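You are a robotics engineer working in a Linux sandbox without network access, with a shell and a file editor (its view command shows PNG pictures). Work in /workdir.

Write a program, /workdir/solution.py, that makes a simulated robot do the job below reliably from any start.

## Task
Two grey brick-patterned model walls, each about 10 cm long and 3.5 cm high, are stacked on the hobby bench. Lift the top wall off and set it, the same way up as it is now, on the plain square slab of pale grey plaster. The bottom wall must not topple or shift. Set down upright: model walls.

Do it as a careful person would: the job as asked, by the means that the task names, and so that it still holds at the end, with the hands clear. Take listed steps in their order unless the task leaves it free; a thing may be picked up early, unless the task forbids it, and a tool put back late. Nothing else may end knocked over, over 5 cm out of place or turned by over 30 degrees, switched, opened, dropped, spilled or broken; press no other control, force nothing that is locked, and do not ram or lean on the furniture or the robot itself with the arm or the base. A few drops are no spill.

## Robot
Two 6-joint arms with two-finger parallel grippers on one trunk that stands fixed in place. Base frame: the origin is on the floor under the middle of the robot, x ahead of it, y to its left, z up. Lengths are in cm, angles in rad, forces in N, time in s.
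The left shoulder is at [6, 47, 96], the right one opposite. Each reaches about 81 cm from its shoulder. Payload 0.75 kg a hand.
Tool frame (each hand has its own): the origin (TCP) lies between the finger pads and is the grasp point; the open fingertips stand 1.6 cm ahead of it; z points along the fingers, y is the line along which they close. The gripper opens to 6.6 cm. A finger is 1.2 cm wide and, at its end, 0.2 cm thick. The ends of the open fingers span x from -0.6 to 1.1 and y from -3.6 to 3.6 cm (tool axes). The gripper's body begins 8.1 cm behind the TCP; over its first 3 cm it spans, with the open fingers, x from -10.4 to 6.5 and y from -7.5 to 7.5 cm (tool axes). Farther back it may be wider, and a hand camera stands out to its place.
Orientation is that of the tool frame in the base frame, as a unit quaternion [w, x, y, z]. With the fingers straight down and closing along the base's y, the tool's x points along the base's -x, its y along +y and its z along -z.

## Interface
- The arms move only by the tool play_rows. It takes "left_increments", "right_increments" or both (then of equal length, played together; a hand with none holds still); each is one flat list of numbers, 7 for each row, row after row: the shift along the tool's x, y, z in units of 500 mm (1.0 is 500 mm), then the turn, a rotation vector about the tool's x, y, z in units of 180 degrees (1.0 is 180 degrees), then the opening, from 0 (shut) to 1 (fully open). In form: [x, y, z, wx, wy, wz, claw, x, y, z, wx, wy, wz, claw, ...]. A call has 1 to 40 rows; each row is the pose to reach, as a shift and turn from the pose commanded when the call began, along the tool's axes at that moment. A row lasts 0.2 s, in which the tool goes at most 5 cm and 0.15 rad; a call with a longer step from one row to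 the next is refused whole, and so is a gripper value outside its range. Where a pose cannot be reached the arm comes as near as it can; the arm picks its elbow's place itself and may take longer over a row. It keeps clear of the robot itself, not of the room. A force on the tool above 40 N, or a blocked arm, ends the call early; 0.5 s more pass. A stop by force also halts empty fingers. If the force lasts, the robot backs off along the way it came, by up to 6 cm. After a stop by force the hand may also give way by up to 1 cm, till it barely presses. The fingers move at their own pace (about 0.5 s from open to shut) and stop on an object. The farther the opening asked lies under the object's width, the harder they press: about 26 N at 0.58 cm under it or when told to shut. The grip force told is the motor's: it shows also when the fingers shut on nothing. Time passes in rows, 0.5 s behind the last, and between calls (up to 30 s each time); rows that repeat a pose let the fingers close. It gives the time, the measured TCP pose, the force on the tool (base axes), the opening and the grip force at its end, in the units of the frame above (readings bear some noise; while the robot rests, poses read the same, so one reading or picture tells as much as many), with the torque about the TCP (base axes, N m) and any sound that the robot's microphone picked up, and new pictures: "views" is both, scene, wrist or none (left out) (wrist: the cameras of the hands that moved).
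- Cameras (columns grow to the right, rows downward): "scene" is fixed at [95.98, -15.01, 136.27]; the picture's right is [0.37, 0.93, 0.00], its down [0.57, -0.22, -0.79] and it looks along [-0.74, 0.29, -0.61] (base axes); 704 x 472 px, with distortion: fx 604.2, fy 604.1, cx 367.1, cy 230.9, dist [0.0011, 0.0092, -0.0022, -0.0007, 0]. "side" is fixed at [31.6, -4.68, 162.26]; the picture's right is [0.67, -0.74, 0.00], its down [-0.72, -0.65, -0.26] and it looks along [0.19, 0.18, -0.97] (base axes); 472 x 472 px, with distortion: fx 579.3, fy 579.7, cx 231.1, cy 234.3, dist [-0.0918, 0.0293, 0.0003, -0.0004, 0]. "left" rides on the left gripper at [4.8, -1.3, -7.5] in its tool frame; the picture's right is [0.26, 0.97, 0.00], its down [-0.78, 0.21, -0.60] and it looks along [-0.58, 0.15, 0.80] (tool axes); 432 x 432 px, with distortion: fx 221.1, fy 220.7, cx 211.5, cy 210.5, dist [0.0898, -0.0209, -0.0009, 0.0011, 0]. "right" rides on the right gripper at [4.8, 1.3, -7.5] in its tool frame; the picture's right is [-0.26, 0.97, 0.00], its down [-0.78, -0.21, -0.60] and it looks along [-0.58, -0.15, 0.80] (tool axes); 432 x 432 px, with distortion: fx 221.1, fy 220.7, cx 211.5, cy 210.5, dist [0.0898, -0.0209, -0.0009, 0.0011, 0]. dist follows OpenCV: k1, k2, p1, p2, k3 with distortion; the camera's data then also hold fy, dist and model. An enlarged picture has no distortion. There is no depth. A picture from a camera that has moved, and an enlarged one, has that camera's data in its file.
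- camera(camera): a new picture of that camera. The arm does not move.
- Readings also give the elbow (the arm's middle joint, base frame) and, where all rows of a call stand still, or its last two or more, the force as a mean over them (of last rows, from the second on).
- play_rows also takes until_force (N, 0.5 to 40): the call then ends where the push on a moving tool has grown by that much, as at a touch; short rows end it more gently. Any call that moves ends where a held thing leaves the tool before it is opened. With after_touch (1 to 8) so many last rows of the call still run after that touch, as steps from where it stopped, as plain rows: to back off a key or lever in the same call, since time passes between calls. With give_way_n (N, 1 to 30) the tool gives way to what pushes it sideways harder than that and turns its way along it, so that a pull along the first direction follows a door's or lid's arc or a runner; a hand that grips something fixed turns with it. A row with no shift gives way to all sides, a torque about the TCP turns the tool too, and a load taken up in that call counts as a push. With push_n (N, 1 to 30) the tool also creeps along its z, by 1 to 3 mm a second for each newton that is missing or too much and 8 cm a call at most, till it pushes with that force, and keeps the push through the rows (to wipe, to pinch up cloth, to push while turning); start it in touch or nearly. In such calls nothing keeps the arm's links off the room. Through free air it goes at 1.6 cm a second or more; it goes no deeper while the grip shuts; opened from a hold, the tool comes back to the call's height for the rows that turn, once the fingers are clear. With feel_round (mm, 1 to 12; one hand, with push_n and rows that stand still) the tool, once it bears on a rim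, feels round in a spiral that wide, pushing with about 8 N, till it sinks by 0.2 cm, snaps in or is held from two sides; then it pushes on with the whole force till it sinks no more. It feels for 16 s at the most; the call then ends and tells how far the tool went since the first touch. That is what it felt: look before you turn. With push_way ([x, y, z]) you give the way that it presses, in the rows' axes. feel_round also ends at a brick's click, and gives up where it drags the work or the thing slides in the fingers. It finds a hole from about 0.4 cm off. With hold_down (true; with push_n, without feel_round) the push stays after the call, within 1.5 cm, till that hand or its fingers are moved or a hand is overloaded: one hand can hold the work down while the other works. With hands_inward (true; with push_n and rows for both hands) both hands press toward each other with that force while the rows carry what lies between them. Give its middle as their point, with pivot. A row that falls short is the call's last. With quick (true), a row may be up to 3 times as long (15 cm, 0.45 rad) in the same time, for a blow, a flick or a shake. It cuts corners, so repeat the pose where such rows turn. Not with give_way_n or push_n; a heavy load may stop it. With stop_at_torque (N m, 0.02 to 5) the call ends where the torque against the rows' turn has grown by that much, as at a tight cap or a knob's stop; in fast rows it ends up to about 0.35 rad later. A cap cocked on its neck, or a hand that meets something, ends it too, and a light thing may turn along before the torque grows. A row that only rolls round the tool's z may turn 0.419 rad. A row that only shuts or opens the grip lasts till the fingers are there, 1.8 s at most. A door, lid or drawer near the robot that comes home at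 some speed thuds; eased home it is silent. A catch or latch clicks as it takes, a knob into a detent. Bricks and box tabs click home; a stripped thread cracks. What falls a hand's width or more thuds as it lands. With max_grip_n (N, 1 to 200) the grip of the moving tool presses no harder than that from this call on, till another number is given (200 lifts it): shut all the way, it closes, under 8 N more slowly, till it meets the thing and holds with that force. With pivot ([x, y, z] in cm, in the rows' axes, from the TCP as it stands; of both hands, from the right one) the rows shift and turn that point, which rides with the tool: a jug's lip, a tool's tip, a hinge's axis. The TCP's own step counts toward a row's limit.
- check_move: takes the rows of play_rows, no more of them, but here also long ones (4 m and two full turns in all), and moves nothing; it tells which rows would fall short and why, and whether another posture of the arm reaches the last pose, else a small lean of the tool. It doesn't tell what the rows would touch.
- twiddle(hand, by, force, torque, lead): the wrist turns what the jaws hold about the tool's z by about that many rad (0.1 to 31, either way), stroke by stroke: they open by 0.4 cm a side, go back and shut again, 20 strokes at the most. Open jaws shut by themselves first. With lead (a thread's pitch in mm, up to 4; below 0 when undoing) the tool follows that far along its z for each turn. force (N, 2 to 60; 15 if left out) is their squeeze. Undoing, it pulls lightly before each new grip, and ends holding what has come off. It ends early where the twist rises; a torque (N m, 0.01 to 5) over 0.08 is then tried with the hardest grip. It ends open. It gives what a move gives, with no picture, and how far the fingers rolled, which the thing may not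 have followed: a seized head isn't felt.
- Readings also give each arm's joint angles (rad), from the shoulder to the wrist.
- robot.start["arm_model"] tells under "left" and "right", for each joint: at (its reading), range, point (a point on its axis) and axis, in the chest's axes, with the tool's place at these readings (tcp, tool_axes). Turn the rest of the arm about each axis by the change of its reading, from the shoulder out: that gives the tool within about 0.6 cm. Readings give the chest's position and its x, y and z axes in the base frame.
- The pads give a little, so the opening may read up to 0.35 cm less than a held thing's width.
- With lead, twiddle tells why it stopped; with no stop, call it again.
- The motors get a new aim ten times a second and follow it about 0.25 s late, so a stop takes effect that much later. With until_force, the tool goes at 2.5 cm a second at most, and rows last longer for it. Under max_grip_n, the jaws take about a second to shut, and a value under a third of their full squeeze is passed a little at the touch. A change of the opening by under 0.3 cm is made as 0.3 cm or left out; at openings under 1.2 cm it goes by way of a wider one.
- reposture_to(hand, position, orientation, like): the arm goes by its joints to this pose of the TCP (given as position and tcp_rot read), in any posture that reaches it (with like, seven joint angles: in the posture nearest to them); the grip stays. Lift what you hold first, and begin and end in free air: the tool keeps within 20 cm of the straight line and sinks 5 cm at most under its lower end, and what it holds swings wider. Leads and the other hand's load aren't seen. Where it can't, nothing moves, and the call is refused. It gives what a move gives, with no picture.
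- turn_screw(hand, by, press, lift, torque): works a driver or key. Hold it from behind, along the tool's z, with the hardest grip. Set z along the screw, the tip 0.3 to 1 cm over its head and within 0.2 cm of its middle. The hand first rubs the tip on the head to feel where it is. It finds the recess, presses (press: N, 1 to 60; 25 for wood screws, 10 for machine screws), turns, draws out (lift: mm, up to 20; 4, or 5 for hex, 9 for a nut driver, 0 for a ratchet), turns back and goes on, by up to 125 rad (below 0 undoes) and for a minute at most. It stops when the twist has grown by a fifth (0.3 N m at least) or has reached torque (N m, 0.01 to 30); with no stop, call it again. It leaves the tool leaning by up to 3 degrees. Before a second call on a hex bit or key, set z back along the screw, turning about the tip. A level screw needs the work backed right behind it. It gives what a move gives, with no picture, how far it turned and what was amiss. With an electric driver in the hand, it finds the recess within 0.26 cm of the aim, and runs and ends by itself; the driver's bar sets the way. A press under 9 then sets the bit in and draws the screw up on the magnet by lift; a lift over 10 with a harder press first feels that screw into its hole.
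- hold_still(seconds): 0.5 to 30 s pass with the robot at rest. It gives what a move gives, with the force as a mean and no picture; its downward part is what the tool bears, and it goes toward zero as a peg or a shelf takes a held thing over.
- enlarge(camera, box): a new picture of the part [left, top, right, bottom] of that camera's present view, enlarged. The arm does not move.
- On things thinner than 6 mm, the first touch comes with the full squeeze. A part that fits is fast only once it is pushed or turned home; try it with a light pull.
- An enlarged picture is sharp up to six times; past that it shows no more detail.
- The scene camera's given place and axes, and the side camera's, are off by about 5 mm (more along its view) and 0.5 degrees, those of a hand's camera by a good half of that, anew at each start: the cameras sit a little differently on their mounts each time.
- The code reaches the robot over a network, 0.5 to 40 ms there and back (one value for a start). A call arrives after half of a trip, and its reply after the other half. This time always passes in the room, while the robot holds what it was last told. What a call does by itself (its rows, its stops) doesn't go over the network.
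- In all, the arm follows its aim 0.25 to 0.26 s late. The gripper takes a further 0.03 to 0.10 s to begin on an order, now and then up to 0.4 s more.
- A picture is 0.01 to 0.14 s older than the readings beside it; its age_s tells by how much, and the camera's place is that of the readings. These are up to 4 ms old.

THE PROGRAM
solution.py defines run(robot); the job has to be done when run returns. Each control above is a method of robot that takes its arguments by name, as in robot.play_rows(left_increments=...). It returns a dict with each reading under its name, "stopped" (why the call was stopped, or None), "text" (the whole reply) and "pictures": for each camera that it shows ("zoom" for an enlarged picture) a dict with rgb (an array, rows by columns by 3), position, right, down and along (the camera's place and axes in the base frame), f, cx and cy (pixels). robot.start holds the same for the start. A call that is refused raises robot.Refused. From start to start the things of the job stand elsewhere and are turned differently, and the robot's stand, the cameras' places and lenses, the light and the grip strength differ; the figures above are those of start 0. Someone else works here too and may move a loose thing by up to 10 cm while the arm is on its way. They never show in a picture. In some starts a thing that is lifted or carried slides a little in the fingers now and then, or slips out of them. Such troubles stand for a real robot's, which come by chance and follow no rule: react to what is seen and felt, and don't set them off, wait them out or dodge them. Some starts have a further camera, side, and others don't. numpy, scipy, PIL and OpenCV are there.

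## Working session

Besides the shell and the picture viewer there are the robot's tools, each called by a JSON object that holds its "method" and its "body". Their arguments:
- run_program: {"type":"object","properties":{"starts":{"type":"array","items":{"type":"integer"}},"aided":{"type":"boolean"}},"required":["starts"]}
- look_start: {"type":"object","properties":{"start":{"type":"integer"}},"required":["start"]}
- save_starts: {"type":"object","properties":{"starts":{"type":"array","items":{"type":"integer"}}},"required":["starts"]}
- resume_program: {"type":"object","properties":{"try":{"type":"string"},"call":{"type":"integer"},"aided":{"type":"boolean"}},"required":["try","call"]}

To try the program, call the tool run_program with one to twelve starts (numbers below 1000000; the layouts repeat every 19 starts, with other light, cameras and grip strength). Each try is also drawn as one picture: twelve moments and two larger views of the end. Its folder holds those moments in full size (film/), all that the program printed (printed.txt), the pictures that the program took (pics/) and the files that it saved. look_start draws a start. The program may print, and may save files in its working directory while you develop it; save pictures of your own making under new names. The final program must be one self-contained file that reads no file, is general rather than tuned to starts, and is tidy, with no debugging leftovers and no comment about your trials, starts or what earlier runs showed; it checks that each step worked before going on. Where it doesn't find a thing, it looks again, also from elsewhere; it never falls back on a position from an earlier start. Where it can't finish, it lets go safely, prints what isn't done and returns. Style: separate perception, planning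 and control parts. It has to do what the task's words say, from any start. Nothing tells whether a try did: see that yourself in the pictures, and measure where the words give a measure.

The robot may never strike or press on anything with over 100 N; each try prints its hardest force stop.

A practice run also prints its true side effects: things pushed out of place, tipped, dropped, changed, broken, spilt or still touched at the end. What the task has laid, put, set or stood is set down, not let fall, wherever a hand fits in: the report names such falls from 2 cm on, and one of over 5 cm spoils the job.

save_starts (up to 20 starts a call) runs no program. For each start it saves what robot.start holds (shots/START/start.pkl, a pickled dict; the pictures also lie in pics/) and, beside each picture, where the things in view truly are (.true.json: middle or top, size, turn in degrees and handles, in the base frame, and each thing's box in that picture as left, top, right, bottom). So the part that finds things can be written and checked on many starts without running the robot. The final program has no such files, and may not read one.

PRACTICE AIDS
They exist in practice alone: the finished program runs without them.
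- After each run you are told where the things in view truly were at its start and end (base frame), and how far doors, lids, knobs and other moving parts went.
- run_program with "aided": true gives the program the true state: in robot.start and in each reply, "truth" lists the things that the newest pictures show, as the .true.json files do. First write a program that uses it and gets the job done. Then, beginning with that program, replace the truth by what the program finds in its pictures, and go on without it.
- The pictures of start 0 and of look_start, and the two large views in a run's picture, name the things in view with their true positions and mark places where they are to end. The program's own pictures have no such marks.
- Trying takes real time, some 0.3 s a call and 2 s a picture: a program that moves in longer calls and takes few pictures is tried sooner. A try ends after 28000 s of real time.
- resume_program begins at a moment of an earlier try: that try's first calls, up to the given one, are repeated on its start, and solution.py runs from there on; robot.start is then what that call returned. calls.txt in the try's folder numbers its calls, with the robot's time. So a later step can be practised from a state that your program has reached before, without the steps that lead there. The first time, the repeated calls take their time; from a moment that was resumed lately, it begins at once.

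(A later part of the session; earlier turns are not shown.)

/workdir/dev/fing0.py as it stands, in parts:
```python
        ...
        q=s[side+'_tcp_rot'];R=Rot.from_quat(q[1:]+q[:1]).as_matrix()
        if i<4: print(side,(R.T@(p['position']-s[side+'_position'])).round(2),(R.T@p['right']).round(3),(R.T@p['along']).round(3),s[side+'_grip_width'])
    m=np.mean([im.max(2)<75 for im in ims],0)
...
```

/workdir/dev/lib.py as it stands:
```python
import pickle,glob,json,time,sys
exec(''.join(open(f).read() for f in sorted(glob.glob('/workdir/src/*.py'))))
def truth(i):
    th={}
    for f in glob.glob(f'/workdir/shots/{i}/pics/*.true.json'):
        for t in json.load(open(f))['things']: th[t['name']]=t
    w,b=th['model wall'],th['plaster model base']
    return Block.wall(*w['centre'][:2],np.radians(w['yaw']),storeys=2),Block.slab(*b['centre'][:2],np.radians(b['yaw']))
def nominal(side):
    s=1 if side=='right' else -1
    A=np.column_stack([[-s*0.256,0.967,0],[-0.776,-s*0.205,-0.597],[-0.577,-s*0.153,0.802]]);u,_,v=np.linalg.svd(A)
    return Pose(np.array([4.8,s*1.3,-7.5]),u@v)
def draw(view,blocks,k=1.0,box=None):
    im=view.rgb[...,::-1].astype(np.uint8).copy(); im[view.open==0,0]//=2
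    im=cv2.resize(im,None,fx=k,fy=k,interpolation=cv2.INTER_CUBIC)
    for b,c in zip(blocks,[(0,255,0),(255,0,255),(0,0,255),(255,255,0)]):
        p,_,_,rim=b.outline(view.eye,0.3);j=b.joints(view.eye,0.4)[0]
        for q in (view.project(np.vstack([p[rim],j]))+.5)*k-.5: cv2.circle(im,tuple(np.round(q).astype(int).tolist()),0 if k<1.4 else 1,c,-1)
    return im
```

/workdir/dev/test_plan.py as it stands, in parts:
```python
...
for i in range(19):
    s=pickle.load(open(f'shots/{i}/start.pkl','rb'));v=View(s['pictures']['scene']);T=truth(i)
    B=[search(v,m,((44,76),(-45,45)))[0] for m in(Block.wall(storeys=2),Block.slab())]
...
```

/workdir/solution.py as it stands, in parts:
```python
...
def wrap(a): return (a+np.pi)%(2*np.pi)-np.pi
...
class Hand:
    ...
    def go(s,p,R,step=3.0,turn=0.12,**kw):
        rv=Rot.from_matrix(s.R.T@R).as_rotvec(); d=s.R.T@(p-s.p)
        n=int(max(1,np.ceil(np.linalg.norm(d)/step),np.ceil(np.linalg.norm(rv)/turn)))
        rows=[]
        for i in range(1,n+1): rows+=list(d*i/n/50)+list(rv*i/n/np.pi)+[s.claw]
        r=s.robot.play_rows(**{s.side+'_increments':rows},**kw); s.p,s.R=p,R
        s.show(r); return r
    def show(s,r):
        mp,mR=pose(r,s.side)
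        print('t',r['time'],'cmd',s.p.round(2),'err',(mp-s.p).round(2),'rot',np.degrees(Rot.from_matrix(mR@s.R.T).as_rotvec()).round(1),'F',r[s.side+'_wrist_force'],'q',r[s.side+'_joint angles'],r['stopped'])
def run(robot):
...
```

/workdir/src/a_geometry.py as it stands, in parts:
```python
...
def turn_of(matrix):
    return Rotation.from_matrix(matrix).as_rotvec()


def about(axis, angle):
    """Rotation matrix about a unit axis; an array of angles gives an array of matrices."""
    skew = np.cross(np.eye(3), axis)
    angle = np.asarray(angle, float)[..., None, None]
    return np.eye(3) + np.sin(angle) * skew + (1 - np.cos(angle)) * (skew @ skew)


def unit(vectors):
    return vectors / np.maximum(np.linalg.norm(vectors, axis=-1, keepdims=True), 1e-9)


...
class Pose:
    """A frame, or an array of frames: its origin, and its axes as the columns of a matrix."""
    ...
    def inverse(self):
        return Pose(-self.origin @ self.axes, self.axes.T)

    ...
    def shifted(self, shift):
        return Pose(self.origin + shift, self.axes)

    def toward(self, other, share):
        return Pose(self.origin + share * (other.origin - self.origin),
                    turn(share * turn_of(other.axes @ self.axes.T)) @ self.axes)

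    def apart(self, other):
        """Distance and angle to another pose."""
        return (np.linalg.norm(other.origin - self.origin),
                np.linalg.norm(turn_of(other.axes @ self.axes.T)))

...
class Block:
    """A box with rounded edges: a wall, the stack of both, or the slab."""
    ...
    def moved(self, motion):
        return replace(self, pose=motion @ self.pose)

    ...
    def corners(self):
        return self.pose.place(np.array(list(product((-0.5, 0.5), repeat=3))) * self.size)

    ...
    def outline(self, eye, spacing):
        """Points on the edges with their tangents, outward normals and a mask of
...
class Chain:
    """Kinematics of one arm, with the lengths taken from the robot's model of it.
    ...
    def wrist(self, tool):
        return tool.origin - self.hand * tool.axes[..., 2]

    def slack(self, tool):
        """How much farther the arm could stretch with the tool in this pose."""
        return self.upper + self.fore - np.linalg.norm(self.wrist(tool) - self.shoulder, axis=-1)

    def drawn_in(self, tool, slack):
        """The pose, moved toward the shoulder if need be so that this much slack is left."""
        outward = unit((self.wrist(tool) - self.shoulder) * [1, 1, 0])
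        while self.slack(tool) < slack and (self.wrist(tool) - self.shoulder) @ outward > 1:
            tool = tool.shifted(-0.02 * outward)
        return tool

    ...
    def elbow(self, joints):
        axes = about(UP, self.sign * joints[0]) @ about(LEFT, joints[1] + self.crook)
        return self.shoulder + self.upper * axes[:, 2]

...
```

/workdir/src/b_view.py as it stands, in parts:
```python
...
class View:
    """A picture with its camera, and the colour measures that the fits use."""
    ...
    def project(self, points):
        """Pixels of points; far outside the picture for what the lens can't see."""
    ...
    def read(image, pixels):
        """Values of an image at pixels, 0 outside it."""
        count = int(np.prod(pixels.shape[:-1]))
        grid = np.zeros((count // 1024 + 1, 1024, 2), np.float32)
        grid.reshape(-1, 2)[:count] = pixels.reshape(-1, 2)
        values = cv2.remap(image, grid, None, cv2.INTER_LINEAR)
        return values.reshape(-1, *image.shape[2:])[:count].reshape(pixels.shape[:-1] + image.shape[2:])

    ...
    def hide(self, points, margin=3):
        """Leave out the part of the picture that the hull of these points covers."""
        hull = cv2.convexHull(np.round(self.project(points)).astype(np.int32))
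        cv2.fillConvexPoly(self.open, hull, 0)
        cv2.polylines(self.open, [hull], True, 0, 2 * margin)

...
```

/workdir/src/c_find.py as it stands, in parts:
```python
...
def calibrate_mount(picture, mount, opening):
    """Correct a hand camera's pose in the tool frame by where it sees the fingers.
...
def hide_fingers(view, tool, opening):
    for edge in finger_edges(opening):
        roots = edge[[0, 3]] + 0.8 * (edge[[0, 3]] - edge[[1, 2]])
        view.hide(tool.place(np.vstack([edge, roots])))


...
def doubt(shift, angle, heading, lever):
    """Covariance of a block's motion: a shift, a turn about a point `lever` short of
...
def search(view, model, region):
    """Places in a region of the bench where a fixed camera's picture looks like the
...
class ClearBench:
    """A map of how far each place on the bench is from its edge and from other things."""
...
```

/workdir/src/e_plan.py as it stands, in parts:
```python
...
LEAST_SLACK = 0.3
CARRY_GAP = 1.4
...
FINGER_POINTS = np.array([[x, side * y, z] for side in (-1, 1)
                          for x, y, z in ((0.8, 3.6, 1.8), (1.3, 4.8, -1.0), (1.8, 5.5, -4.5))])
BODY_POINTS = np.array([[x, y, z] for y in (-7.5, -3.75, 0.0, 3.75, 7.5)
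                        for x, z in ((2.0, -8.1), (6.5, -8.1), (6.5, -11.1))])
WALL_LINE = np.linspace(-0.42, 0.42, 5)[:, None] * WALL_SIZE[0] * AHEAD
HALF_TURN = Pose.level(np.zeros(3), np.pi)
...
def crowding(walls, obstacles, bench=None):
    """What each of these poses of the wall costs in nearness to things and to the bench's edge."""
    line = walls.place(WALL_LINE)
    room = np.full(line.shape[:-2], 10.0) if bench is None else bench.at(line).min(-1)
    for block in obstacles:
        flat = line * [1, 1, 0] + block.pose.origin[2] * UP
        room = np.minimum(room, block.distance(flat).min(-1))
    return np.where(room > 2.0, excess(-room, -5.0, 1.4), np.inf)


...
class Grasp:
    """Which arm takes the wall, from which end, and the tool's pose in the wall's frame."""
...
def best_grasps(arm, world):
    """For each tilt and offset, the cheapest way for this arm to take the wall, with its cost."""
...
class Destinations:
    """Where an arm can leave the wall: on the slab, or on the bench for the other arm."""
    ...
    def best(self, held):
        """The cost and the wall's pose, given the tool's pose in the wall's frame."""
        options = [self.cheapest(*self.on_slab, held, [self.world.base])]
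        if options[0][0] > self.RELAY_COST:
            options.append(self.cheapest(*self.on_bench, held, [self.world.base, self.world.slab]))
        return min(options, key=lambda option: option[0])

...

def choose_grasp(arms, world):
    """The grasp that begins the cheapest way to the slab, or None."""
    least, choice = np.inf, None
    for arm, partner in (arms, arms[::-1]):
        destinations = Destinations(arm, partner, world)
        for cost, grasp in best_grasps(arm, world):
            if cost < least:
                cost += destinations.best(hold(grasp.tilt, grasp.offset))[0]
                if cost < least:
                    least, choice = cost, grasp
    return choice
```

```bash
cd /workdir && cat > src/f_arm.py <<'EOF'


# =================================================================== control

class Setback(Exception):
    """A step did not work; the job goes on from a fresh look."""


class Unfinished(Exception):
    """The job can't be finished."""


class Arm:
    """One arm: moves it along paths and knows where its fingers truly are.

    The joints stick, so each is aimed a little beyond its goal, by a lead that is
    learnt for either direction.  The fingers lie off their reading by `flex`, in the
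    tool frame, and by `shift`; both come from the hand camera.
    """
    SAG = np.array([0.0, 0.015, 0.0, 0.0, 0.005, 0.0])
    PLAY = np.array([0.005, 0.040, 0.013, 0.005, 0.009, 0.003])
    ENCODER_STEP = 0.0015

    def __init__(self, robot, side):
        self.robot, self.side = robot, side
        self.chain = Chain(robot.start, side)
        self.reading = robot.start
        self.command = None
        self.way = np.ones(6)
        self.middle, self.play = -self.SAG, 0.9 * self.PLAY
        self.opening = FULL_OPENING
        self.shift, self.flex = np.zeros(3), STILL
        self.held = None
        picture = robot.start["pictures"].get(side) or robot.camera(camera=side)["pictures"][side]
        self.mount = self.tool.inverse() @ View(picture).camera
        self.calibrated = self.calibrate(picture)

    # ------------------------------------------------------------ readings

    @property
    def joints(self):
        return np.array(self.reading[self.side + "_joint angles"])[Chain.MOVING]

    @property
    def width(self):
        return self.reading[self.side + "_grip_width"]

    @property
    def tool(self):
        return (self.chain.tool(self.joints) @ self.flex).shifted(self.shift)

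    def as_read(self, tool):
        return tool.shifted(-self.shift) @ self.flex.inverse()

    def is_at(self, tool):
        """Take note that the fingers truly are in this pose."""
        self.flex = self.chain.tool(self.joints).inverse() @ tool.shifted(-self.shift)

    def calibrate(self, picture):
        mount, agreed = calibrate_mount(picture, self.mount, self.width)
        if agreed > 0.7:
            self.mount = mount
        return agreed > 0.7

    def view(self):
        """A new picture of the hand camera, without the fingers."""
        picture = self.robot.camera(camera=self.side)["pictures"][self.side]
        if not self.calibrated and self.held is None:
            self.calibrated = self.calibrate(picture)
        view = View(picture, self.tool @ self.mount)
        hide_fingers(view, self.tool, self.width)
        return view

    def hide_in(self, view):
        """Leave this arm out of another camera's picture."""
        cube = 5.0 * np.array(list(product((-1, 1), repeat=3)))
        tool = self.tool
        ends = [self.chain.shoulder, self.chain.elbow(self.joints), self.chain.wrist(tool), tool.place(-13.0 * UP)]
        for first, second in zip(ends, ends[1:]):
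            view.hide(np.vstack([first + cube, second + cube]))
        view.hide(tool.place(np.array(list(product((-10.4, 4.0), (-7.5, 7.5), (-8.0, -14.0))))))
        for fingers in np.split(FINGER_POINTS, 2):
            view.hide(tool.place(np.vstack([fingers, fingers * [-1, 0.8, 1], fingers - 4 * UP])), 5)

    # --------------------------------------------------------------- moves

    def take_command(self):
        """Command the present pose outright, since rows count from the pose last commanded."""
        joints = self.joints + self.middle
        pose = self.chain.drawn_in(self.chain.tool(joints), LEAST_SLACK / 2)
        x, y, z, w = Rotation.from_matrix(pose.axes).as_quat()
        self.reading = self.robot.reposture_to(hand=self.side, position=pose.origin.tolist(), orientation=[w, x, y, z],
                                               like=np.insert(joints, 2, 0.0).tolist())
        self.command = pose

    def play_poses(self, poses):
        """Command these poses one a row, in finer rows where they lie too far apart."""
        rows, last = [], self.command
        for pose in poses:
            distance, angle = last.apart(pose)
            count = int(max(distance / 4.5, angle / 0.14)) + 1
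            rows += [last.toward(pose, (k + 1) / count) for k in range(count)]
            last = pose
        for first in range(0, len(rows), 40):
            steps = [self.command.inverse() @ pose for pose in rows[first:first + 40]]
            numbers = [[*step.origin / 50, *turn_of(step.axes) / np.pi, self.opening / FULL_OPENING] for step in steps]
            self.reading = self.robot.play_rows(**{self.side + "_increments": np.ravel(numbers).tolist()})
            self.command = self.command @ steps[-1]
            if self.reading["stopped"]:
                self.command = None
                raise Setback(f"the {self.side} arm stopped: {self.reading['stopped']}")

    def follow(self, path, learn=True):
        """Go through these joint angles, one set a row."""
        if self.command is None:
            self.take_command()
        path = np.vstack([self.joints, path])
        moving = np.ptp(path, axis=0) > 0.8 * self.ENCODER_STEP
        path = np.where(moving, path, path[0])
        ways = np.where(moving, np.sign(np.diff(path, axis=0)), self.way)
        aims = path + self.middle + np.vstack([ways[0], ways]) * self.play / 2
        self.play_poses([self.chain.tool(aim) for aim in [*aims, aims[-1]]])
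        if learn:
            missing = np.where(moving, np.clip(path[-1] - self.joints, -0.02, 0.02), 0.0)
            turned = (ways[-1] != self.way) & (np.ptp(path, axis=0) < 0.25)
            play = np.clip(self.play + np.where(turned, missing * ways[-1], 0.0), 0.4 * self.PLAY, 1.5 * self.PLAY)
            self.middle = self.middle + missing - ways[-1] * (play - self.play) / 2
            self.play = play
        self.way = ways[-1]

    def joints_for(self, tool):
        return self.chain.joints(self.chain.drawn_in(self.as_read(tool), LEAST_SLACK / 2))

    def swing(self, tool):
        """Go to a pose through free air, all joints in step."""
        start, goal = self.joints, self.joints_for(tool)
        count = int(np.max(np.abs(goal - start) / [0.04, 0.04, 0.06, 0.1, 0.1, 0.1])) + 2
        self.follow(start + eased(count)[:, None] * (goal - start))

    def glide(self, tool, pace=0.8, learn=True):
        """Go to a pose in a straight line, by about `pace` cm a row."""
        start = self.tool
        distance, angle = start.apart(tool)
        shares = eased(int(max(distance, 15 * angle) / pace) + 1)
        self.follow([self.joints_for(start.toward(tool, share)) for share in shares], learn)

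    def settle(self, tool, within=0.12):
        """Close in on a pose, and make sure that the arm has got near it."""
        for _ in range(3):
            distance, angle = self.tool.apart(tool)
            if max(distance, 15 * angle) < within:
                return
            self.glide(tool)
        if self.tool.apart(tool)[0] > 0.7:
            raise Setback(f"the {self.side} hand doesn't get to its place")

    def grip(self, opening):
        if self.command is None:
            self.take_command()
        self.opening = opening
        self.play_poses([self.command] * 3)

    def rise(self, height):
        """Back off upward until the fingers are at this height."""
        tool = self.tool
        climb = height - tool.origin[2]
        if climb > 0.5:
            self.glide(tool.shifted(climb * (UP - 0.5 * tool.axes[:, 2] * [1, 1, 0])), pace=1.2)

    def park(self):
        home = Pose(self.chain.shoulder + [27.0, 5.0 * self.chain.sign, 10.0], about(LEFT, np.pi))
        if self.tool.apart(home)[0] > 6.0:
            self.rise(BENCH_Z + 15.0)
            self.swing(home)


def eased(count):
    """Shares of a way, from above 0 to 1, with a gentle start and end."""
    even = np.arange(1, count + 1) / count
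    return even - 0.6 * np.sin(2 * np.pi * even) / (2 * np.pi)
EOF
cat > src/d_world.py <<'EOF'


class World:
    """Where the things are believed to be."""

    def __init__(self, stack, slab, bench):
        self.slab, self.bench = slab, bench
        self.set_stack(stack)

    def set_stack(self, stack):
        x, y, heading = *stack.pose.origin[:2], stack.pose.heading
        self.base = Block.wall(x, y, heading)
        self.wall = Block.wall(x, y, heading, self.base.top)
        self.stacked = True

    @property
    def stack(self):
        return Block.wall(*self.base.pose.origin[:2], self.base.pose.heading, storeys=2)
EOF
cat > src/g_job.py <<'EOF'


# ==================================================================== the job
REGION = ((44, 76), (-45, 45))

def stand_off(tool, back, up):
    return tool.shifted(up * UP - back * unit(tool.axes[:, 2] * [1, 1, 0]))


def carry_path(arm, goal, obstacles):
    """Tool poses that take the held wall, level and low, to a pose."""
    start = arm.tool
    distance, angle = start.apart(goal)
    wrists = arm.chain.wrist(start), arm.chain.wrist(goal)
    tools = []
    for share in eased(int(max(distance / 0.9, angle / 0.06)) + 2):
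        tool = start.toward(goal, share)
        between = wrists[0] + share * (wrists[1] - wrists[0])
        tools.append(tool.shifted((between - arm.chain.wrist(tool)) * [1, 1, 0]))
    need = []
    for tool in tools:
        wall = Block.wall().at(tool @ arm.held.inverse())
        points = np.vstack([wall.corners(), wall.pose.place(WALL_LINE - WALL_SIZE[2] / 2 * UP),
                            tool.place(np.vstack([BODY_POINTS, FINGER_POINTS]))])
        lift = 0.0
        for block in obstacles:
            over = block.distance(points * [1, 1, 0] + block.pose.origin[2] * UP) < 2.5
            if over.any():
                lift = max(lift, block.top + CARRY_GAP - points[over, 2].min())
        need.append(lift)
    places = np.array([tool.origin for tool in tools])
    lifts = (np.array(need) - 0.5 * np.linalg.norm(places[:, None] - places, axis=-1)).max(1)
    return [tool.shifted(max(lift, 0.0) * UP) for tool, lift in zip(tools, lifts)]


class Job:
    def __init__(self, robot):
        self.robot = robot
        self.arms = [Arm(robot, side) for side in ("left", "right")]
        self.anchored = set()

    def partner(self, arm):
        return self.arms[arm is self.arms[0]]

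    def survey(self):
        view = View(self.robot.start["pictures"]["scene"])
        for arm in self.arms:
            arm.hide_in(view)
        stack, slab = (search(view, model, REGION)[0][1] for model in (Block.wall(storeys=2), Block.slab()))
        self.world = World(stack, slab, ClearBench([(view, [stack, slab])]))

    def sight(self, arm, block, others, close=False):
        view, tool = arm.view(), arm.tool
        if arm.held is not None:
            view.hide(Block.wall().at(tool @ arm.held.inverse()).corners())
        lever = block.pose.origin - tool.origin
        for shift, angle, heading in [(0.25, 0.015, 0.005)] * close + [(1.2, 0.05, 0.03)]:
            motion, agreed = measure(view, block, others, doubt(shift, angle, heading, lever))
            if agreed > 0.7:
                break
        else:
            raise Setback("not seen")
        seen = motion @ block.pose
        share = heading ** 2 / (heading ** 2 + angle ** 2)
        level = Pose(seen.origin, about(UP, share * wrap(seen.heading - block.pose.heading)) @ block.pose.axes)
        true = level @ seen.inverse() @ tool
        back = (tool.origin - true.origin) * [1, 1, 0] + (block.pose.origin - level.origin) * UP
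        true, level = true.shifted(back), level.shifted(back)
        if arm.side not in self.anchored:
            drift = block.pose.origin - level.origin
            arm.shift = arm.shift + drift
            true, level = true.shifted(drift), level.shifted(drift)
            self.anchored.add(arm.side)
        arm.is_at(true)
        return block.at(level)

    def sight_wall(self, arm, close=False):
        world = self.world
        if world.stacked:
            world.set_stack(self.sight(arm, world.stack, [world.slab], close))
        else:
            world.wall = self.sight(arm, world.wall, [world.base, world.slab], close)

    def check_hold(self, arm):
        if not 1.7 < arm.width < 3.0:
            raise Setback("the wall is not in the fingers")
        view, tool = arm.view(), arm.tool
        wall = Block.wall().at(tool @ arm.held.inverse())
        motion, agreed = measure(view, wall, [self.world.base, self.world.slab], doubt(0.25, 0.05, 0.03, np.zeros(3)))
        if agreed > 0.6:
            arm.held = (motion @ wall.pose).inverse() @ tool

    def take(self):
        world = self.world
        grasp = choose_grasp(self.arms, world)
        arm = grasp.arm
        self.partner(arm).park()
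        arm.swing(stand_off(grasp.tool(world.wall.pose), 10.0, 8.0))
        self.sight_wall(arm)
        grasp = choose_grasp(self.arms, world, arm)
        print("grasp", grasp)
        arm.glide(stand_off(grasp.tool(world.wall.pose), 3.0, 3.5), pace=1.2)
        self.sight_wall(arm)
        grasp = choose_grasp(self.arms, world, arm)
        arm.settle(stand_off(grasp.tool(world.wall.pose), 3.0, 3.5), 0.4)
        arm.settle(grasp.tool(world.wall.pose), 0.2)
        self.sight_wall(arm, close=True)
        arm.settle(grasp.tool(world.wall.pose))
        arm.grip(3.4)
        self.sight_wall(arm, close=True)
        arm.settle(grasp.tool(world.wall.pose))
        arm.grip(0.0)
        wall = world.wall.pose @ HALF_TURN if grasp.far_end else world.wall.pose
        arm.held = (wall @ Pose.level(np.zeros(3), grasp.skew)).inverse() @ arm.tool
        world.stacked = False
        self.check_hold(arm)
        arm.glide(arm.tool.shifted(CARRY_GAP * UP), pace=0.4)
        self.check_hold(arm)
        return arm

    def deliver(self, arm):
        world = self.world
        for gap in (2.0, 1.0):
            cost, place = Destinations(arm, self.partner(arm), world).best(arm.held)
            print("place", cost, place.origin, place.heading)
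            path = carry_path(arm, (place @ arm.held).shifted(gap * UP), [world.base, world.slab] if gap > 1.5 else [])
            arm.follow([arm.joints_for(tool) for tool in path])
            self.check_hold(arm)
            try:
                world.slab = self.sight(arm, world.slab, [world.base])
            except Setback as s:
                print(s)
        if place.origin[2] > 83:
            cost, place = Destinations(arm, self.partner(arm), world).best(arm.held)
        goal = place @ arm.held
        arm.settle(goal.shifted(0.9 * UP), 0.2)
        arm.glide(goal.shifted(0.5 * UP))
        for depth in np.arange(-0.25, 1.6, 0.25):
            arm.glide(goal.shifted(-depth * UP), learn=False)
            lag = arm.tool.origin[2] - goal.origin[2] + depth
            print("depth", depth, "lag", lag)
            if lag > 0.35:
                break
        world.wall = world.wall.at(place)
        arm.grip(3.0)
        arm.grip(FULL_OPENING)
        arm.held = None
        arm.glide(stand_off(arm.tool, 3.0, 4.0))
        arm.glide(stand_off(arm.tool, 7.0, 5.0), pace=1.2)
        self.sight_wall(arm)
        return place.origin[2] > 83

    def do(self):
        self.survey()
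        for _ in range(3):
            arm = self.take()
            if self.deliver(arm):
                arm.park()
                return


def run(robot):
    try:
        Job(robot).do()
    except Setback as s:
        print("setback", s)
EOF
python3 - <<'EOF'
s=open('src/e_plan.py').read()
s=s.replace('''def choose_grasp(arms, world):
    """The grasp that begins the cheapest way to the slab, or None."""
    least, choice = np.inf, None
    for arm, partner in (arms, arms[::-1]):
        destinations = Destinations(arm, partner, world)
        for cost, grasp in best_grasps(arm, world):
            if cost < least:
''','''def choose_grasp(arms, world, at_hand=None):
    """The grasp that begins the cheapest way to the slab, or None.  An arm that is at hand is favoured."""
    least, choice = np.inf, None
    for arm, partner in (arms[::-1], arms) if at_hand is arms[1] else (arms, arms[::-1]):
        destinations = Destinations(arm, partner, world)
        for cost, grasp in best_grasps(arm, world):
            cost += 100.0 * (at_hand is partner)
            if cost < least:
''')
s=s.replace('''    room = np.full(line.shape[:-2], 10.0) if bench is None else bench.at(line).min(-1)
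''','''    room = np.full(line.shape[:-2], 10.0)
    if bench is not None:
        room = np.minimum(bench.at(line).min(-1), bench.at(walls.origin) - 2.0)
''')
open('src/e_plan.py','w').write(s)
EOF
cat > dev/debug.py <<'EOF'


# ---- development only
import pickle, time as _t
np.set_printoptions(suppress=True, precision=2, linewidth=170)
_LOG = []
def _draw(view, blocks):
    im = view.rgb[..., ::-1].astype(np.uint8).copy(); im[view.open == 0, 0] //= 2
    for b, c in zip(blocks, [(255, 0, 255), (0, 255, 0), (0, 0, 255)]):
        p, _, _, rim = b.outline(view.eye, 0.3); j = b.joints(view.eye, 0.4)[0]
        for q in view.project(np.vstack([p[rim], j])): cv2.circle(im, tuple(np.round(q).astype(int).tolist()), 0 if c[0] else 1, c, -1)
    return im
_measure = measure
_N = [0]
def measure(view, block, others, spread, *a, **k):
    m, ag = _measure(view, block, others, spread, *a, **k)[:2]
    b = block.moved(m); _N[0] += 1
    print(f"   measure#{_N[0]} {'slab' if not block.bricks else 'wall' if block.size[2] < 5 else 'stack'} shift", b.pose.origin - block.pose.origin, "turn", np.degrees(turn_of(m.axes)), "agreed %.2f" % ag)
    im = _draw(view, [block, b]); cv2.putText(im, f"{_N[0]} {ag:.2f}", (5, 425), 0, .7, (255, 255, 255), 2); cv2.imwrite(f"m{_N[0]:02d}.jpg", im)
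    _LOG.append(dict(kind="measure", n=_N[0], rgb=view.rgb.astype(np.uint8), open=view.open, camera=(view.camera.origin, view.camera.axes), focal=view.focal, centre=view.centre, dist=view.dist,
                     blocks=[(x.pose.origin, x.pose.axes, x.size, x.rounding, x.bricks) for x in [block, *others]], spread=spread, agreed=ag, motion=(m.origin, m.axes)))
    return m, ag
_follow = Arm.follow
def _f(self, path, learn=True):
    q0 = self.joints; goal = np.array(path[-1])
    try: _follow(self, path, learn)
    finally:
        a, b = self.chain.tool(goal), self.chain.tool(self.joints)
        print(f"  t={self.reading['time']} {self.side} rows {len(path)} at", self.tool.origin, "err", b.origin - a.origin, "dq", np.round((self.joints - goal) * 1000).astype(int), "way", self.way.astype(int), "mid", np.round(self.middle * 1000).astype(int), "play", np.round(self.play * 1000).astype(int), "slack %.1f" % self.chain.slack(a), "F", self.reading[self.side + '_wrist_force'], "w", self.width)
        _LOG.append(dict(kind="follow", side=self.side, q0=q0, goal=goal, q=self.joints, way=self.way, learn=learn, aim=None if self.command is None else self.chain.joints(self.command), text=self.reading["text"]))
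Arm.follow = _f
_grip = Arm.grip
def _g(self, o):
    _grip(self, o); print(f"  t={self.reading['time']} grip {o}: width {self.width} force {self.reading[self.side + '_finger_force']} at", self.tool.origin)
Arm.grip = _g
_tc = Arm.take_command
def _t2(self):
    a = self.tool.origin; _tc(self); print(f"  t={self.reading['time']} sync {self.side} moved", self.tool.origin - a, self.reading["stopped"])
Arm.take_command = _t2
Grasp.__repr__ = lambda g: f"{g.arm.side} far {g.far_end} tilt {np.degrees(g.tilt):.0f} off {g.offset} skew {np.degrees(g.skew):.0f}"
_run = run
def run(robot):
    try: _run(robot)
    finally: pickle.dump(_LOG, open("log.pkl", "wb"))
EOF
cat > build.sh <<'EOF'
#!/bin/bash
# ./build.sh        -> practice build with logging;  ./build.sh final -> plain program
cd /workdir
if [ "$1" = final ]; then cat src/*.py > solution.py; else cat src/*.py dev/debug.py > solution.py; fi
python3 -c "import ast;ast.parse(open('solution.py').read())"
EOF
chmod +x build.sh; ./build.sh; python3 dev/test_plan.py
```

```text
0 wall 54.7,15.0 slab [54.9  0.8] | left tilt 39 off 0.0 skew 0 slack 8.1 -> [54.9  0.8 83.6] hd -32 slack 6.2 c 0.5 0.0s
1 wall 51.9,5.0 slab [62.9 -4.4] | right tilt 48 off 0.7 skew 0 slack 2.4 -> [62.9 -4.4 83.6] hd 56 slack 4.7 c 1.5 0.2s
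2 wall 61.7,15.0 slab [53.5  0.2] | left tilt 45 off 0.7 skew 0 slack 2.4 -> [53.5  0.2 83.6] hd -72 slack 7.3 c 0.3 0.0s
3 wall 58.0,11.2 slab [56.6 -2.8] | left tilt 42 off 0.7 skew 0 slack 4.3 -> [56.6 -2.8 83.6] hd -40 slack 4.3 c 1.4 0.1s
4 wall 58.0,7.0 slab [ 65.1 -11.2] | right tilt 54 off 1.4 skew -24 slack 2.3 -> [ 65.1 -11.2  83.6] hd 4 slack 7.3 c 0.7 0.2s
5 wall 67.2,15.0 slab [58.6 -2.8] | left tilt 51 off 0.7 skew 19 slack 2.5 -> [58.6 -2.8 83.6] hd -64 slack 3.9 c 2.2 0.1s
6 wall 53.9,15.0 slab [ 55.9 -15.6] | left tilt 45 off 0.0 skew 0 slack 9.6 -> [54.  -3.6 81.8] hd -80 slack 2.7 c 17.3 | right tilt 42 off 0.0 skew -4 slack 3.1 -> [ 55.9 -15.6  83.6] hd 64 slack 13.0 c 0.1 0.4s
7 wall 58.0,5.0 slab [63.1 -8.8] | right tilt 57 off 1.4 skew -15 slack 2.6 -> [63.1 -8.8 83.6] hd 60 slack 8.4 c 0.8 0.2s
8 wall 58.0,16.1 slab [65.9 -8. ] | left tilt 45 off 0.0 skew 0 slack 6.0 -> [54.  -3.6 81.8] hd -80 slack 2.8 c 18.6 | right tilt 42 off 0.7 skew -9 slack 4.4 -> [65.9 -8.  83.6] hd 40 slack 3.7 c 1.6 0.6s
9 wall 63.0,14.8 slab [ 60.6 -15.4] NONE 0.1s
10 wall 58.0,12.7 slab [ 58.1 -12.4] | left tilt 57 off 2.1 skew 0 slack 6.6 -> [ 56.9 -11.2  83.6] hd -48 slack 3.1 c 12.1 0.3s
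11 wall 58.0,23.7 slab [59.8  1.5] | left tilt 42 off 0.0 skew 0 slack 7.5 -> [59.8  1.5 83.6] hd -48 slack 4.0 c 1.5 0.1s
12 wall 58.0,3.4 slab [ 64.2 -19.3] | right tilt 54 off 0.7 skew -15 slack 2.6 -> [ 64.2 -19.3  83.6] hd 56 slack 10.7 c 0.1 0.2s
13 wall 58.0,5.0 slab [ 60.7 -20.2] | right tilt 57 off 1.4 skew -15 slack 2.6 -> [ 60.7 -20.2  83.6] hd 64 slack 13.3 c 0.0 0.2s
14 wall 53.9,10.0 slab [ 58.6 -10.6] | right tilt 57 off 1.4 skew -15 slack 2.7 -> [ 58.6 -10.6  83.6] hd 4 slack 12.1 c 0.1 0.1s
15 wall 58.0,12.8 slab [55.4  0. ] | left tilt 39 off 0.0 skew 0 slack 4.3 -> [55.4  0.  83.6] hd -52 slack 5.4 c 0.7 0.0s
16 wall 63.1,10.0 slab [ 64.7 -19.4] | left tilt 51 off 0.7 skew 9 slack 2.4 -> [54.  -4.8 81.8] hd -80 slack 3.6 c 15.9 | right tilt 42 off 0.0 skew -2 slack 3.2 -> [ 64.7 -19.4  83.6] hd 52 slack 7.9 c 0.2 0.6s
17 wall 58.0,14.9 slab [ 64.3 -12.9] | left tilt 45 off 0.0 skew 0 slack 5.7 -> [53.  -4.8 81.8] hd -80 slack 2.8 c 15.7 | right tilt 39 off 0.0 skew 0 slack 3.3 -> [ 64.3 -12.9  83.6] hd 20 slack 5.9 c 0.6 0.6s
18 wall 53.7,10.0 slab [ 60.4 -13.8] | right tilt 54 off 1.4 skew -15 slack 2.3 -> [ 60.4 -13.8  83.6] hd 64 slack 11.4 c 0.0 0.2s
```

{"method": "run_program", "body": {"starts": [0,3]}}

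```text
start 0: the program ran to its end; ended at 40 s after 29 calls; force stops 0; side effects: model wall is still touched; picture: runs/007_start0/film.png
truly, at the start (base frame, cm): model wall middle [54.7, 15.0, 85.4], turned -90.0 degrees; plaster model base middle [54.9, 0.8, 80.9], turned -88.0 degrees; model wall middle [54.7, 15.0, 81.8], turned -90.0 degrees
truly, at the end (base frame, cm): model wall middle [55.1, 0.5, 83.6], turned -29.0 degrees; plaster model base middle [54.9, 0.8, 80.9], turned -88.0 degrees; model wall middle [54.8, 14.9, 81.8], turned -90.0 degrees; die middle [77.5, 2.0, 80.8], turned -90.0 degrees; die middle [78.5, -3.0, 80.8], turned -70.0 degrees; die middle [77.5, -8.0, 80.8], turned -50.0 degrees; golem figure middle [80.0, 10.0, 82.6], turned -90.0 degrees; art brush middle [75.0, -18.5, 80.5], turned -82.0 degrees; robot figure middle [80.0, 16.5, 83.0], turned -90.0 degrees; print tray middle [80.0, 16.5, 80.6], turned -90.0 degrees; owl figure middle [80.0, 23.0, 82.9], turned -90.0 degrees; paint pot middle [91.0, 0.0, 82.5], turned -90.0 degrees; rechargeable battery middle [77.4, 34.5, 83.0], turned -90.0 degrees; paint pot middle [91.8, -16.5, 82.5], turned -90.0 degrees; computer drive middle [82.5, -30.0, 85.5], turned -90.0 degrees; rechargeable battery middle [77.4, 38.5, 83.0], turned -90.0 degrees
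1 force 0.1 at [54.95 15.09 86.38]
   measure#4 stack shift [ 0.02 -0.06  0.06] turn [ 0.01  0.   -0.05] agreed 0.88
  t=23.9 left rows 1 at [54.93 14.97 86.52] err [ 0.09 -0.05  0.19] dq [ 0 -1 -5 -1  2  0] way [ 1  1 -1  1  1 -1] mid [ -2 -26  -5   6   3   0] play [ 4 39 10  8  4  4] slack 7.5 F [-15.8, 5.9, 2.2] w 3.41
  t=25.0 left rows 1 at [54.82 14.97 86.24] err [-0.02 -0.05 -0.1 ] dq [ 0  3 -2  2  2 -3] way [ 1  1  1  1 -1 -1] mid [ -2 -26  -4   4   2   0] play [ 4 39 12  8  6  4] slack 7.5 F [-8.7, 2.0, 2.3] w 3.41
  t=26.3 grip 0.0: width 2.09 force 26.3 at [54.82 14.95 86.26]
   measure#5 wall shift [-0.08 -0.01 -0.07] turn [ 0.15 -0.44  0.46] agreed 0.70
  t=28.2 left rows 4 at [54.74 15.01 87.14] err [-0.08  0.07 -0.51] dq [ 0  6  5  0 -4 -1] way [ 1 -1 -1 -1  1  1] mid [ -2 -29  -6   4   4   1] play [ 4 45 17  7 11  5] slack 7.3 F [-0.5, 0.5, -8.9] w 2.09
   measure#6 wall shift [-0.06  0.08  0.05] turn [ 0.28  1.32 -0.09] agreed 0.74
place 0.5491368281937951 [55.22  0.26 83.6 ] -0.9773843811168246
  t=32.7 left rows 17 at [55.02  0.98 86.61] err [ 0.06  0.15 -0.1 ] dq [-4  4 -7  4 13 -6] way [ 1  1 -1 -1 -1  1] mid [  2 -31   1   0  -9   7] play [ 4 41 17  7 11  5] slack 5.7 F [-16.0, 15.8, 2.0] w 2.09
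   measure#7 wall shift [-0.03  0.11 -0.02] turn [-1.11 -2.07 -0.45] agreed 0.36
   measure#8 slab shift [-0.1   0.04 -0.22] turn [ 0.18 -0.21  1.86] agreed 0.93
place 0.5770585633517273 [55.08  0.28 83.6 ] -0.9773843811168246
  t=34.6 left rows 3 at [55.04  0.88 85.97] err [0.22 0.03 0.49] dq [-3 -6 -1  6 -2  2] way [ 1  1  1 -1 -1  1] mid [  6 -26   1  -6  -7   5] play [ 4 41 19  7 11  5] slack 6.1 F [8.8, -3.9, 10.1] w 2.09
   measure#9 wall shift [-0.04  0.1   0.04] turn [-1.44 -1.12 -0.63] agreed 0.43
   measure#10 slab shift [ 0.01 -0.01 -0.14] turn [0.37 0.01 0.07] agreed 0.95
  t=37.9 left rows 10 at [54.55  0.43 86.11] err [-0.04 -0.19  0.73] dq [  2 -15  12  -7 -16  -3] way [ 1  1 -1 -1  1  1] mid [  4 -10 -10   1   8   8] play [ 4 41 20  7 13  5] slack 6.0 F [-12.4, 15.5, 6.3] w 2.09
  t=39.0 left rows 1 at [54.61  0.26 86.12] err [ 0.02 -0.36  0.74] dq [  4  -5 -11   0   5   3] way [-1  1 -1  1  1  1] mid [ 1 -5  0  1  3  4] play [ 8 41 20  7 13  5] slack 6.0 F [-14.7, 16.2, 10.8] w 2.09
  t=40.3 left rows 2 at [54.67  0.27 86.06] err [ 0.08 -0.36  0.67] dq [ 2 -6 -4  0 -9  1] way [-1  1  1  1 -1 -1] mid [-1  1  4  1  7  3] play [ 8 41 20  7  5  5] slack 6.0 F [4.4, -8.0, 17.7] w 2.09
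setback the left hand doesn't get to its place

start 3: the program ran to its end; ended at 51 s after 37 calls; force stops 0; side effects: none; picture: runs/007_start3/film.png
truly, at the start (base frame, cm): model wall middle [58.0, 11.2, 85.4], turned -90.0 degrees; plaster model base middle [56.6, -2.8, 80.9], turned -87.0 degrees; model wall middle [58.0, 11.2, 81.8], turned -90.0 degrees
truly, at the end (base frame, cm): model wall middle [56.5, -2.5, 83.6], turned -25.0 degrees; plaster model base middle [56.6, -2.8, 80.9], turned -87.0 degrees; model wall middle [58.0, 11.2, 81.8], turned -90.0 degrees; die middle [77.5, 7.0, 80.8], turned -90.0 degrees; die middle [77.5, -3.0, 80.8], turned -50.0 degrees; die middle [78.5, 2.0, 80.8], turned -70.0 degrees; art brush middle [75.0, -13.5, 80.5], turned -82.0 degrees; golem figure middle [80.0, 15.0, 82.6], turned -90.0 degrees; robot figure middle [80.0, 21.5, 83.0], turned -90.0 degrees; print tray middle [80.0, 21.5, 80.6], turned -90.0 degrees; owl figure middle [80.0, 28.0, 82.9], turned -90.0 degrees
.01 -0.03] turn [0.49 0.21 0.07] agreed 0.99
  t=34.5 left rows 2 at [55.36 -1.94 86.39] err [ 0.16 -0.14  0.61] dq [  2  -1 -14  -5  12   7] way [-1 -1  1  1 -1 -1] mid [ -2 -32  -4 -10  -8   3] play [ 6 48 20  7 13  5] slack 5.3 F [16.1, -23.1, -6.7] w 2.1
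  t=35.6 left rows 1 at [55.24 -1.79 85.49] err [ 0.04  0.01 -0.28] dq [-1  6 -2  0 -2 -6] way [-1  1  1  1 -1 -1] mid [ -1 -35  -1 -10  -6   9] play [ 6 42 20  7 13  5] slack 5.3 F [2.1, -5.4, 4.3] w 2.1
  t=36.7 left rows 1 at [55.2  -1.57 85.63] err [-0.01  0.23 -0.14] dq [-3 -3  9  4 -2  3] way [-1 -1  1  1  1  1] mid [ -1 -33 -10 -10  -4   8] play [ 6 39 20  7 13  1] slack 5.3 F [13.2, -16.4, -8.6] w 2.1
  t=37.8 left rows 1 at [55.37 -2.03 86.13] err [ 0.17 -0.23  0.75] dq [-1 -7 -6  1 -6 -6] way [ 1  1 -1 -1 -1  1] mid [  0 -30  -7 -11  -2  13] play [ 7 46 14  7  8  1] slack 5.3 F [-11.9, 14.5, 4.0] w 2.1
  t=39.1 left rows 2 at [55.11 -1.81 85.07] err [-0.1  -0.01 -0.06] dq [ 1 -2  6 -6 -4  5] way [ 1  1  1 -1  1  1] mid [  0 -30  -7 -11  -2  13] play [ 7 46 14  7  8  1] slack 5.3 F [3.5, -4.1, 4.3] w 2.1
depth -0.25 lag -0.05875995436642256
  t=40.2 left rows 1 at [55.18 -1.81 84.95] err [-0.02 -0.    0.07] dq [  2  -1   2 -13   2  16] way [ 1  1 -1 -1  1  1] mid [  0 -30  -7 -11  -2  13] play [ 7 46 14  7  8  1] slack 5.3 F [-6.8, 9.5, 3.5] w 2.1
depth 0.0 lag 0.06909434526860991
  t=41.3 left rows 1 at [55.23 -1.79 84.85] err [0.03 0.02 0.22] dq [  1  -3   1 -10   3  12] way [-1  1 -1  1 -1 -1] mid [  0 -30  -7 -11  -2  13] play [ 7 46 14  7  8  1] slack 5.3 F [-13.4, 15.8, 6.6] w 2.1
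depth 0.25 lag 0.22418147526090593
  t=42.4 left rows 1 at [55.34 -1.94 84.93] err [ 0.14 -0.14  0.55] dq [ 1 -3 -7 -9  2 12] way [-1  1 -1  1 -1 -1] mid [  0 -30  -7 -11  -2  13] play [ 7 46 14  7  8  1] slack 5.3 F [-10.6, 11.2, 7.1] w 2.1
depth 0.5 lag 0.5503070270788868
  t=44.2 grip 3.0: width 3.0 force 0.1 at [55.36 -1.94 84.94]
  t=45.9 grip 6.6: width 6.61 force 0.0 at [55.35 -1.89 84.88]
  t=48.2 left rows 7 at [52.59 -0.72 89.17] err [-0.02 -0.06  0.28] dq [  1  -5   4 -10  -4  14] way [ 1 -1  1 -1  1  1] mid [ -1 -27  -9  -4   0   0] play [ 6 40 10  2 11  1] slack 7.7 F [14.6, -18.3, -6.1] w 6.61
  t=50.7 left rows 8 at [46.36  2.19 94.57] err [0.15 0.03 0.4 ] dq [ -1  -5   0 -13   0   7] way [ 1 -1  1 -1  1  1] mid [  0 -22  -8  10   1  -8] play [ 6 40 10  2 11  1] slack 12.9 F [13.1, -15.4, -3.4] w 6.61
   measure#11 wall shift [0.26 0.32 0.15] turn [-0.68  0.24  2.73] agreed 0.66
setback not seen
```

```bash
cd /workdir && cat runs/007_start0/printed.txt; cat > dev/sheet.py <<'EOF'
import sys,glob,cv2,numpy as np
fs=sorted(glob.glob(sys.argv[1]+'/m*.jpg'))
if len(sys.argv)>2: fs=[f for f in fs if int(f.split('/m')[-1][:-4]) in set(map(int,sys.argv[2].split(',')))]
ims=[cv2.resize(cv2.imread(f),(432,432)) for f in fs];n=4 if len(ims)<13 else 6
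while len(ims)%n: ims.append(ims[0]*0)
im=np.vstack([np.hstack(ims[k:k+n]) for k in range(0,len(ims),n)])
cv2.imwrite('v.png',im if n==4 else cv2.resize(im,None,fx=.75,fy=.75,interpolation=cv2.INTER_AREA))
EOF
python3 dev/sheet.py runs/007_start0
```

```text
  t=1.1 sync right moved [-0.02  0.03 -0.06] None
  t=6.0 right rows 20 at [ 32.9  -42.01 106.12] err [-0.09 -0.01  0.12] dq [ 2 -7  2 -2 -1  2] way [-1 -1  1 -1  1 -1] mid [-2 -8 -2  1 -4 -2] play [ 5 36 12  3  8  3] slack 19.9 F [13.0, 2.9, 4.0] w 6.6
  t=6.8 sync left moved [ 0.   -0.01 -0.06] None
  t=12.9 left rows 26 at [54.84 25.33 93.7 ] err [-0.1   0.17 -0.63] dq [  1   7   4 -12  -2   9] way [-1  1 -1  1 -1 -1] mid [ -1 -22  -2  12  -3  -9] play [ 5 36 16  5  8  3] slack 9.0 F [-17.0, 2.9, -0.2] w 6.6
   measure#1 stack shift [-0.32  0.7   0.26] turn [ 0.01  1.02 -0.26] agreed 0.85
grasp left far True tilt 39 off 0.0 skew 0
  t=15.4 left rows 7 at [55.   18.25 89.67] err [ 0.02  0.09 -0.17] dq [ -2   1   5   3  -4 -10] way [ 1  1 -1  1 -1  1] mid [  0 -23  -7   9   1   0] play [ 6 36 16  5  8  5] slack 8.2 F [-18.0, 6.4, 1.6] w 6.6
   measure#2 stack shift [-0.21 -0.07 -0.15] turn [-0.19  0.79 -0.27] agreed 0.88
  t=17.7 left rows 6 at [54.93 14.95 86.33] err [ 0.03 -0.16 -0.01] dq [ 3  2 -4 -1 -1  0] way [ 1  1 -1  1 -1  1] mid [ -2 -25  -2  10   3   0] play [ 6 36 16  5  8  5] slack 7.6 F [-16.5, 7.1, 3.2] w 6.6
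   measure#3 stack shift [-0.09 -0.03  0.04] turn [-0.17  0.17 -0.16] agreed 0.92
  t=19.0 left rows 1 at [54.64 15.18 85.95] err [-0.18  0.09 -0.38] dq [-2  2 10  7 -3 -6] way [-1 -1  1  1  1 -1] mid [ -2 -26  -8   3   4   4] play [ 5 38  6  5 11  1] slack 7.6 F [18.6, -8.2, -6.0] w 6.6
  t=20.1 left rows 1 at [54.65 15.09 86.2 ] err [-0.17  0.   -0.14] dq [0 0 4 2 2 2] way [ 1 -1 -1 -1  1  1] mid [ -2 -27 -10   2   2   1] play [ 4 38 10  7 11  1] slack 7.6 F [-2.0, 0.9, -7.5] w 6.6
  t=21.3 left rows 1 at [54.89 15.11 86.26] err [ 0.07  0.03 -0.07] dq [ 0  0  0 -3 -5  2] way [ 1 -1 -1 -1 -1 -1] mid [ -2 -27 -10   5   4   0] play [ 4 38 10  7  6  4] slack 7.6 F [4.3, -0.8, -6.0] w 6.6
  t=22.6 grip 3.4: width 3.41 force 0.1 at [54.95 15.09 86.38]
   measure#4 stack shift [ 0.02 -0.06  0.06] turn [ 0.01  0.   -0.05] agreed 0.88
  t=23.9 left rows 1 at [54.93 14.97 86.52] err [ 0.09 -0.05  0.19] dq [ 0 -1 -5 -1  2  0] way [ 1  1 -1  1  1 -1] mid [ -2 -26  -5   6   3   0] play [ 4 39 10  8  4  4] slack 7.5 F [-15.8, 5.9, 2.2] w 3.41
  t=25.0 left rows 1 at [54.82 14.97 86.24] err [-0.02 -0.05 -0.1 ] dq [ 0  3 -2  2  2 -3] way [ 1  1  1  1 -1 -1] mid [ -2 -26  -4   4   2   0] play [ 4 39 12  8  6  4] slack 7.5 F [-8.7, 2.0, 2.3] w 3.41
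  t=26.3 grip 0.0: width 2.09 force 26.3 at [54.82 14.95 86.26]
   measure#5 wall shift [-0.08 -0.01 -0.07] turn [ 0.15 -0.44  0.46] agreed 0.70
  t=28.2 left rows 4 at [54.74 15.01 87.14] err [-0.08  0.07 -0.51] dq [ 0  6  5  0 -4 -1] way [ 1 -1 -1 -1  1  1] mid [ -2 -29  -6   4   4   1] play [ 4 45 17  7 11  5] slack 7.3 F [-0.5, 0.5, -8.9] w 2.09
   measure#6 wall shift [-0.06  0.08  0.05] turn [ 0.28  1.32 -0.09] agreed 0.74
place 0.5491368281937951 [55.22  0.26 83.6 ] -0.9773843811168246
  t=32.7 left rows 17 at [55.02  0.98 86.61] err [ 0.06  0.15 -0.1 ] dq [-4  4 -7  4 13 -6] way [ 1  1 -1 -1 -1  1] mid [  2 -31   1   0  -9   7] play [ 4 41 17  7 11  5] slack 5.7 F [-16.0, 15.8, 2.0] w 2.09
   measure#7 wall shift [-0.03  0.11 -0.02] turn [-1.11 -2.07 -0.45] agreed 0.36
   measure#8 slab shift [-0.1   0.04 -0.22] turn [ 0.18 -0.21  1.86] agreed 0.93
place 0.5770585633517273 [55.08  0.28 83.6 ] -0.9773843811168246
  t=34.6 left rows 3 at [55.04  0.88 85.97] err [0.22 0.03 0.49] dq [-3 -6 -1  6 -2  2] way [ 1  1  1 -1 -1  1] mid [  6 -26   1  -6  -7   5] play [ 4 41 19  7 11  5] slack 6.1 F [8.8, -3.9, 10.1] w 2.09
   measure#9 wall shift [-0.04  0.1   0.04] turn [-1.44 -1.12 -0.63] agreed 0.43
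   measure#10 slab shift [ 0.01 -0.01 -0.14] turn [0.37 0.01 0.07] agreed 0.95
  t=37.9 left rows 10 at [54.55  0.43 86.11] err [-0.04 -0.19  0.73] dq [  2 -15  12  -7 -16  -3] way [ 1  1 -1 -1  1  1] mid [  4 -10 -10   1   8   8] play [ 4 41 20  7 13  5] slack 6.0 F [-12.4, 15.5, 6.3] w 2.09
  t=39.0 left rows 1 at [54.61  0.26 86.12] err [ 0.02 -0.36  0.74] dq [  4  -5 -11   0   5   3] way [-1  1 -1  1  1  1] mid [ 1 -5  0  1  3  4] play [ 8 41 20  7 13  5] slack 6.0 F [-14.7, 16.2, 10.8] w 2.09
  t=40.3 left rows 2 at [54.67  0.27 86.06] err [ 0.08 -0.36  0.67] dq [ 2 -6 -4  0 -9  1] way [-1  1  1  1 -1 -1] mid [-1  1  4  1  7  3] play [ 8 41 20  7  5  5] slack 6.0 F [4.4, -8.0, 17.7] w 2.09
setback the left hand doesn't get to its place
```

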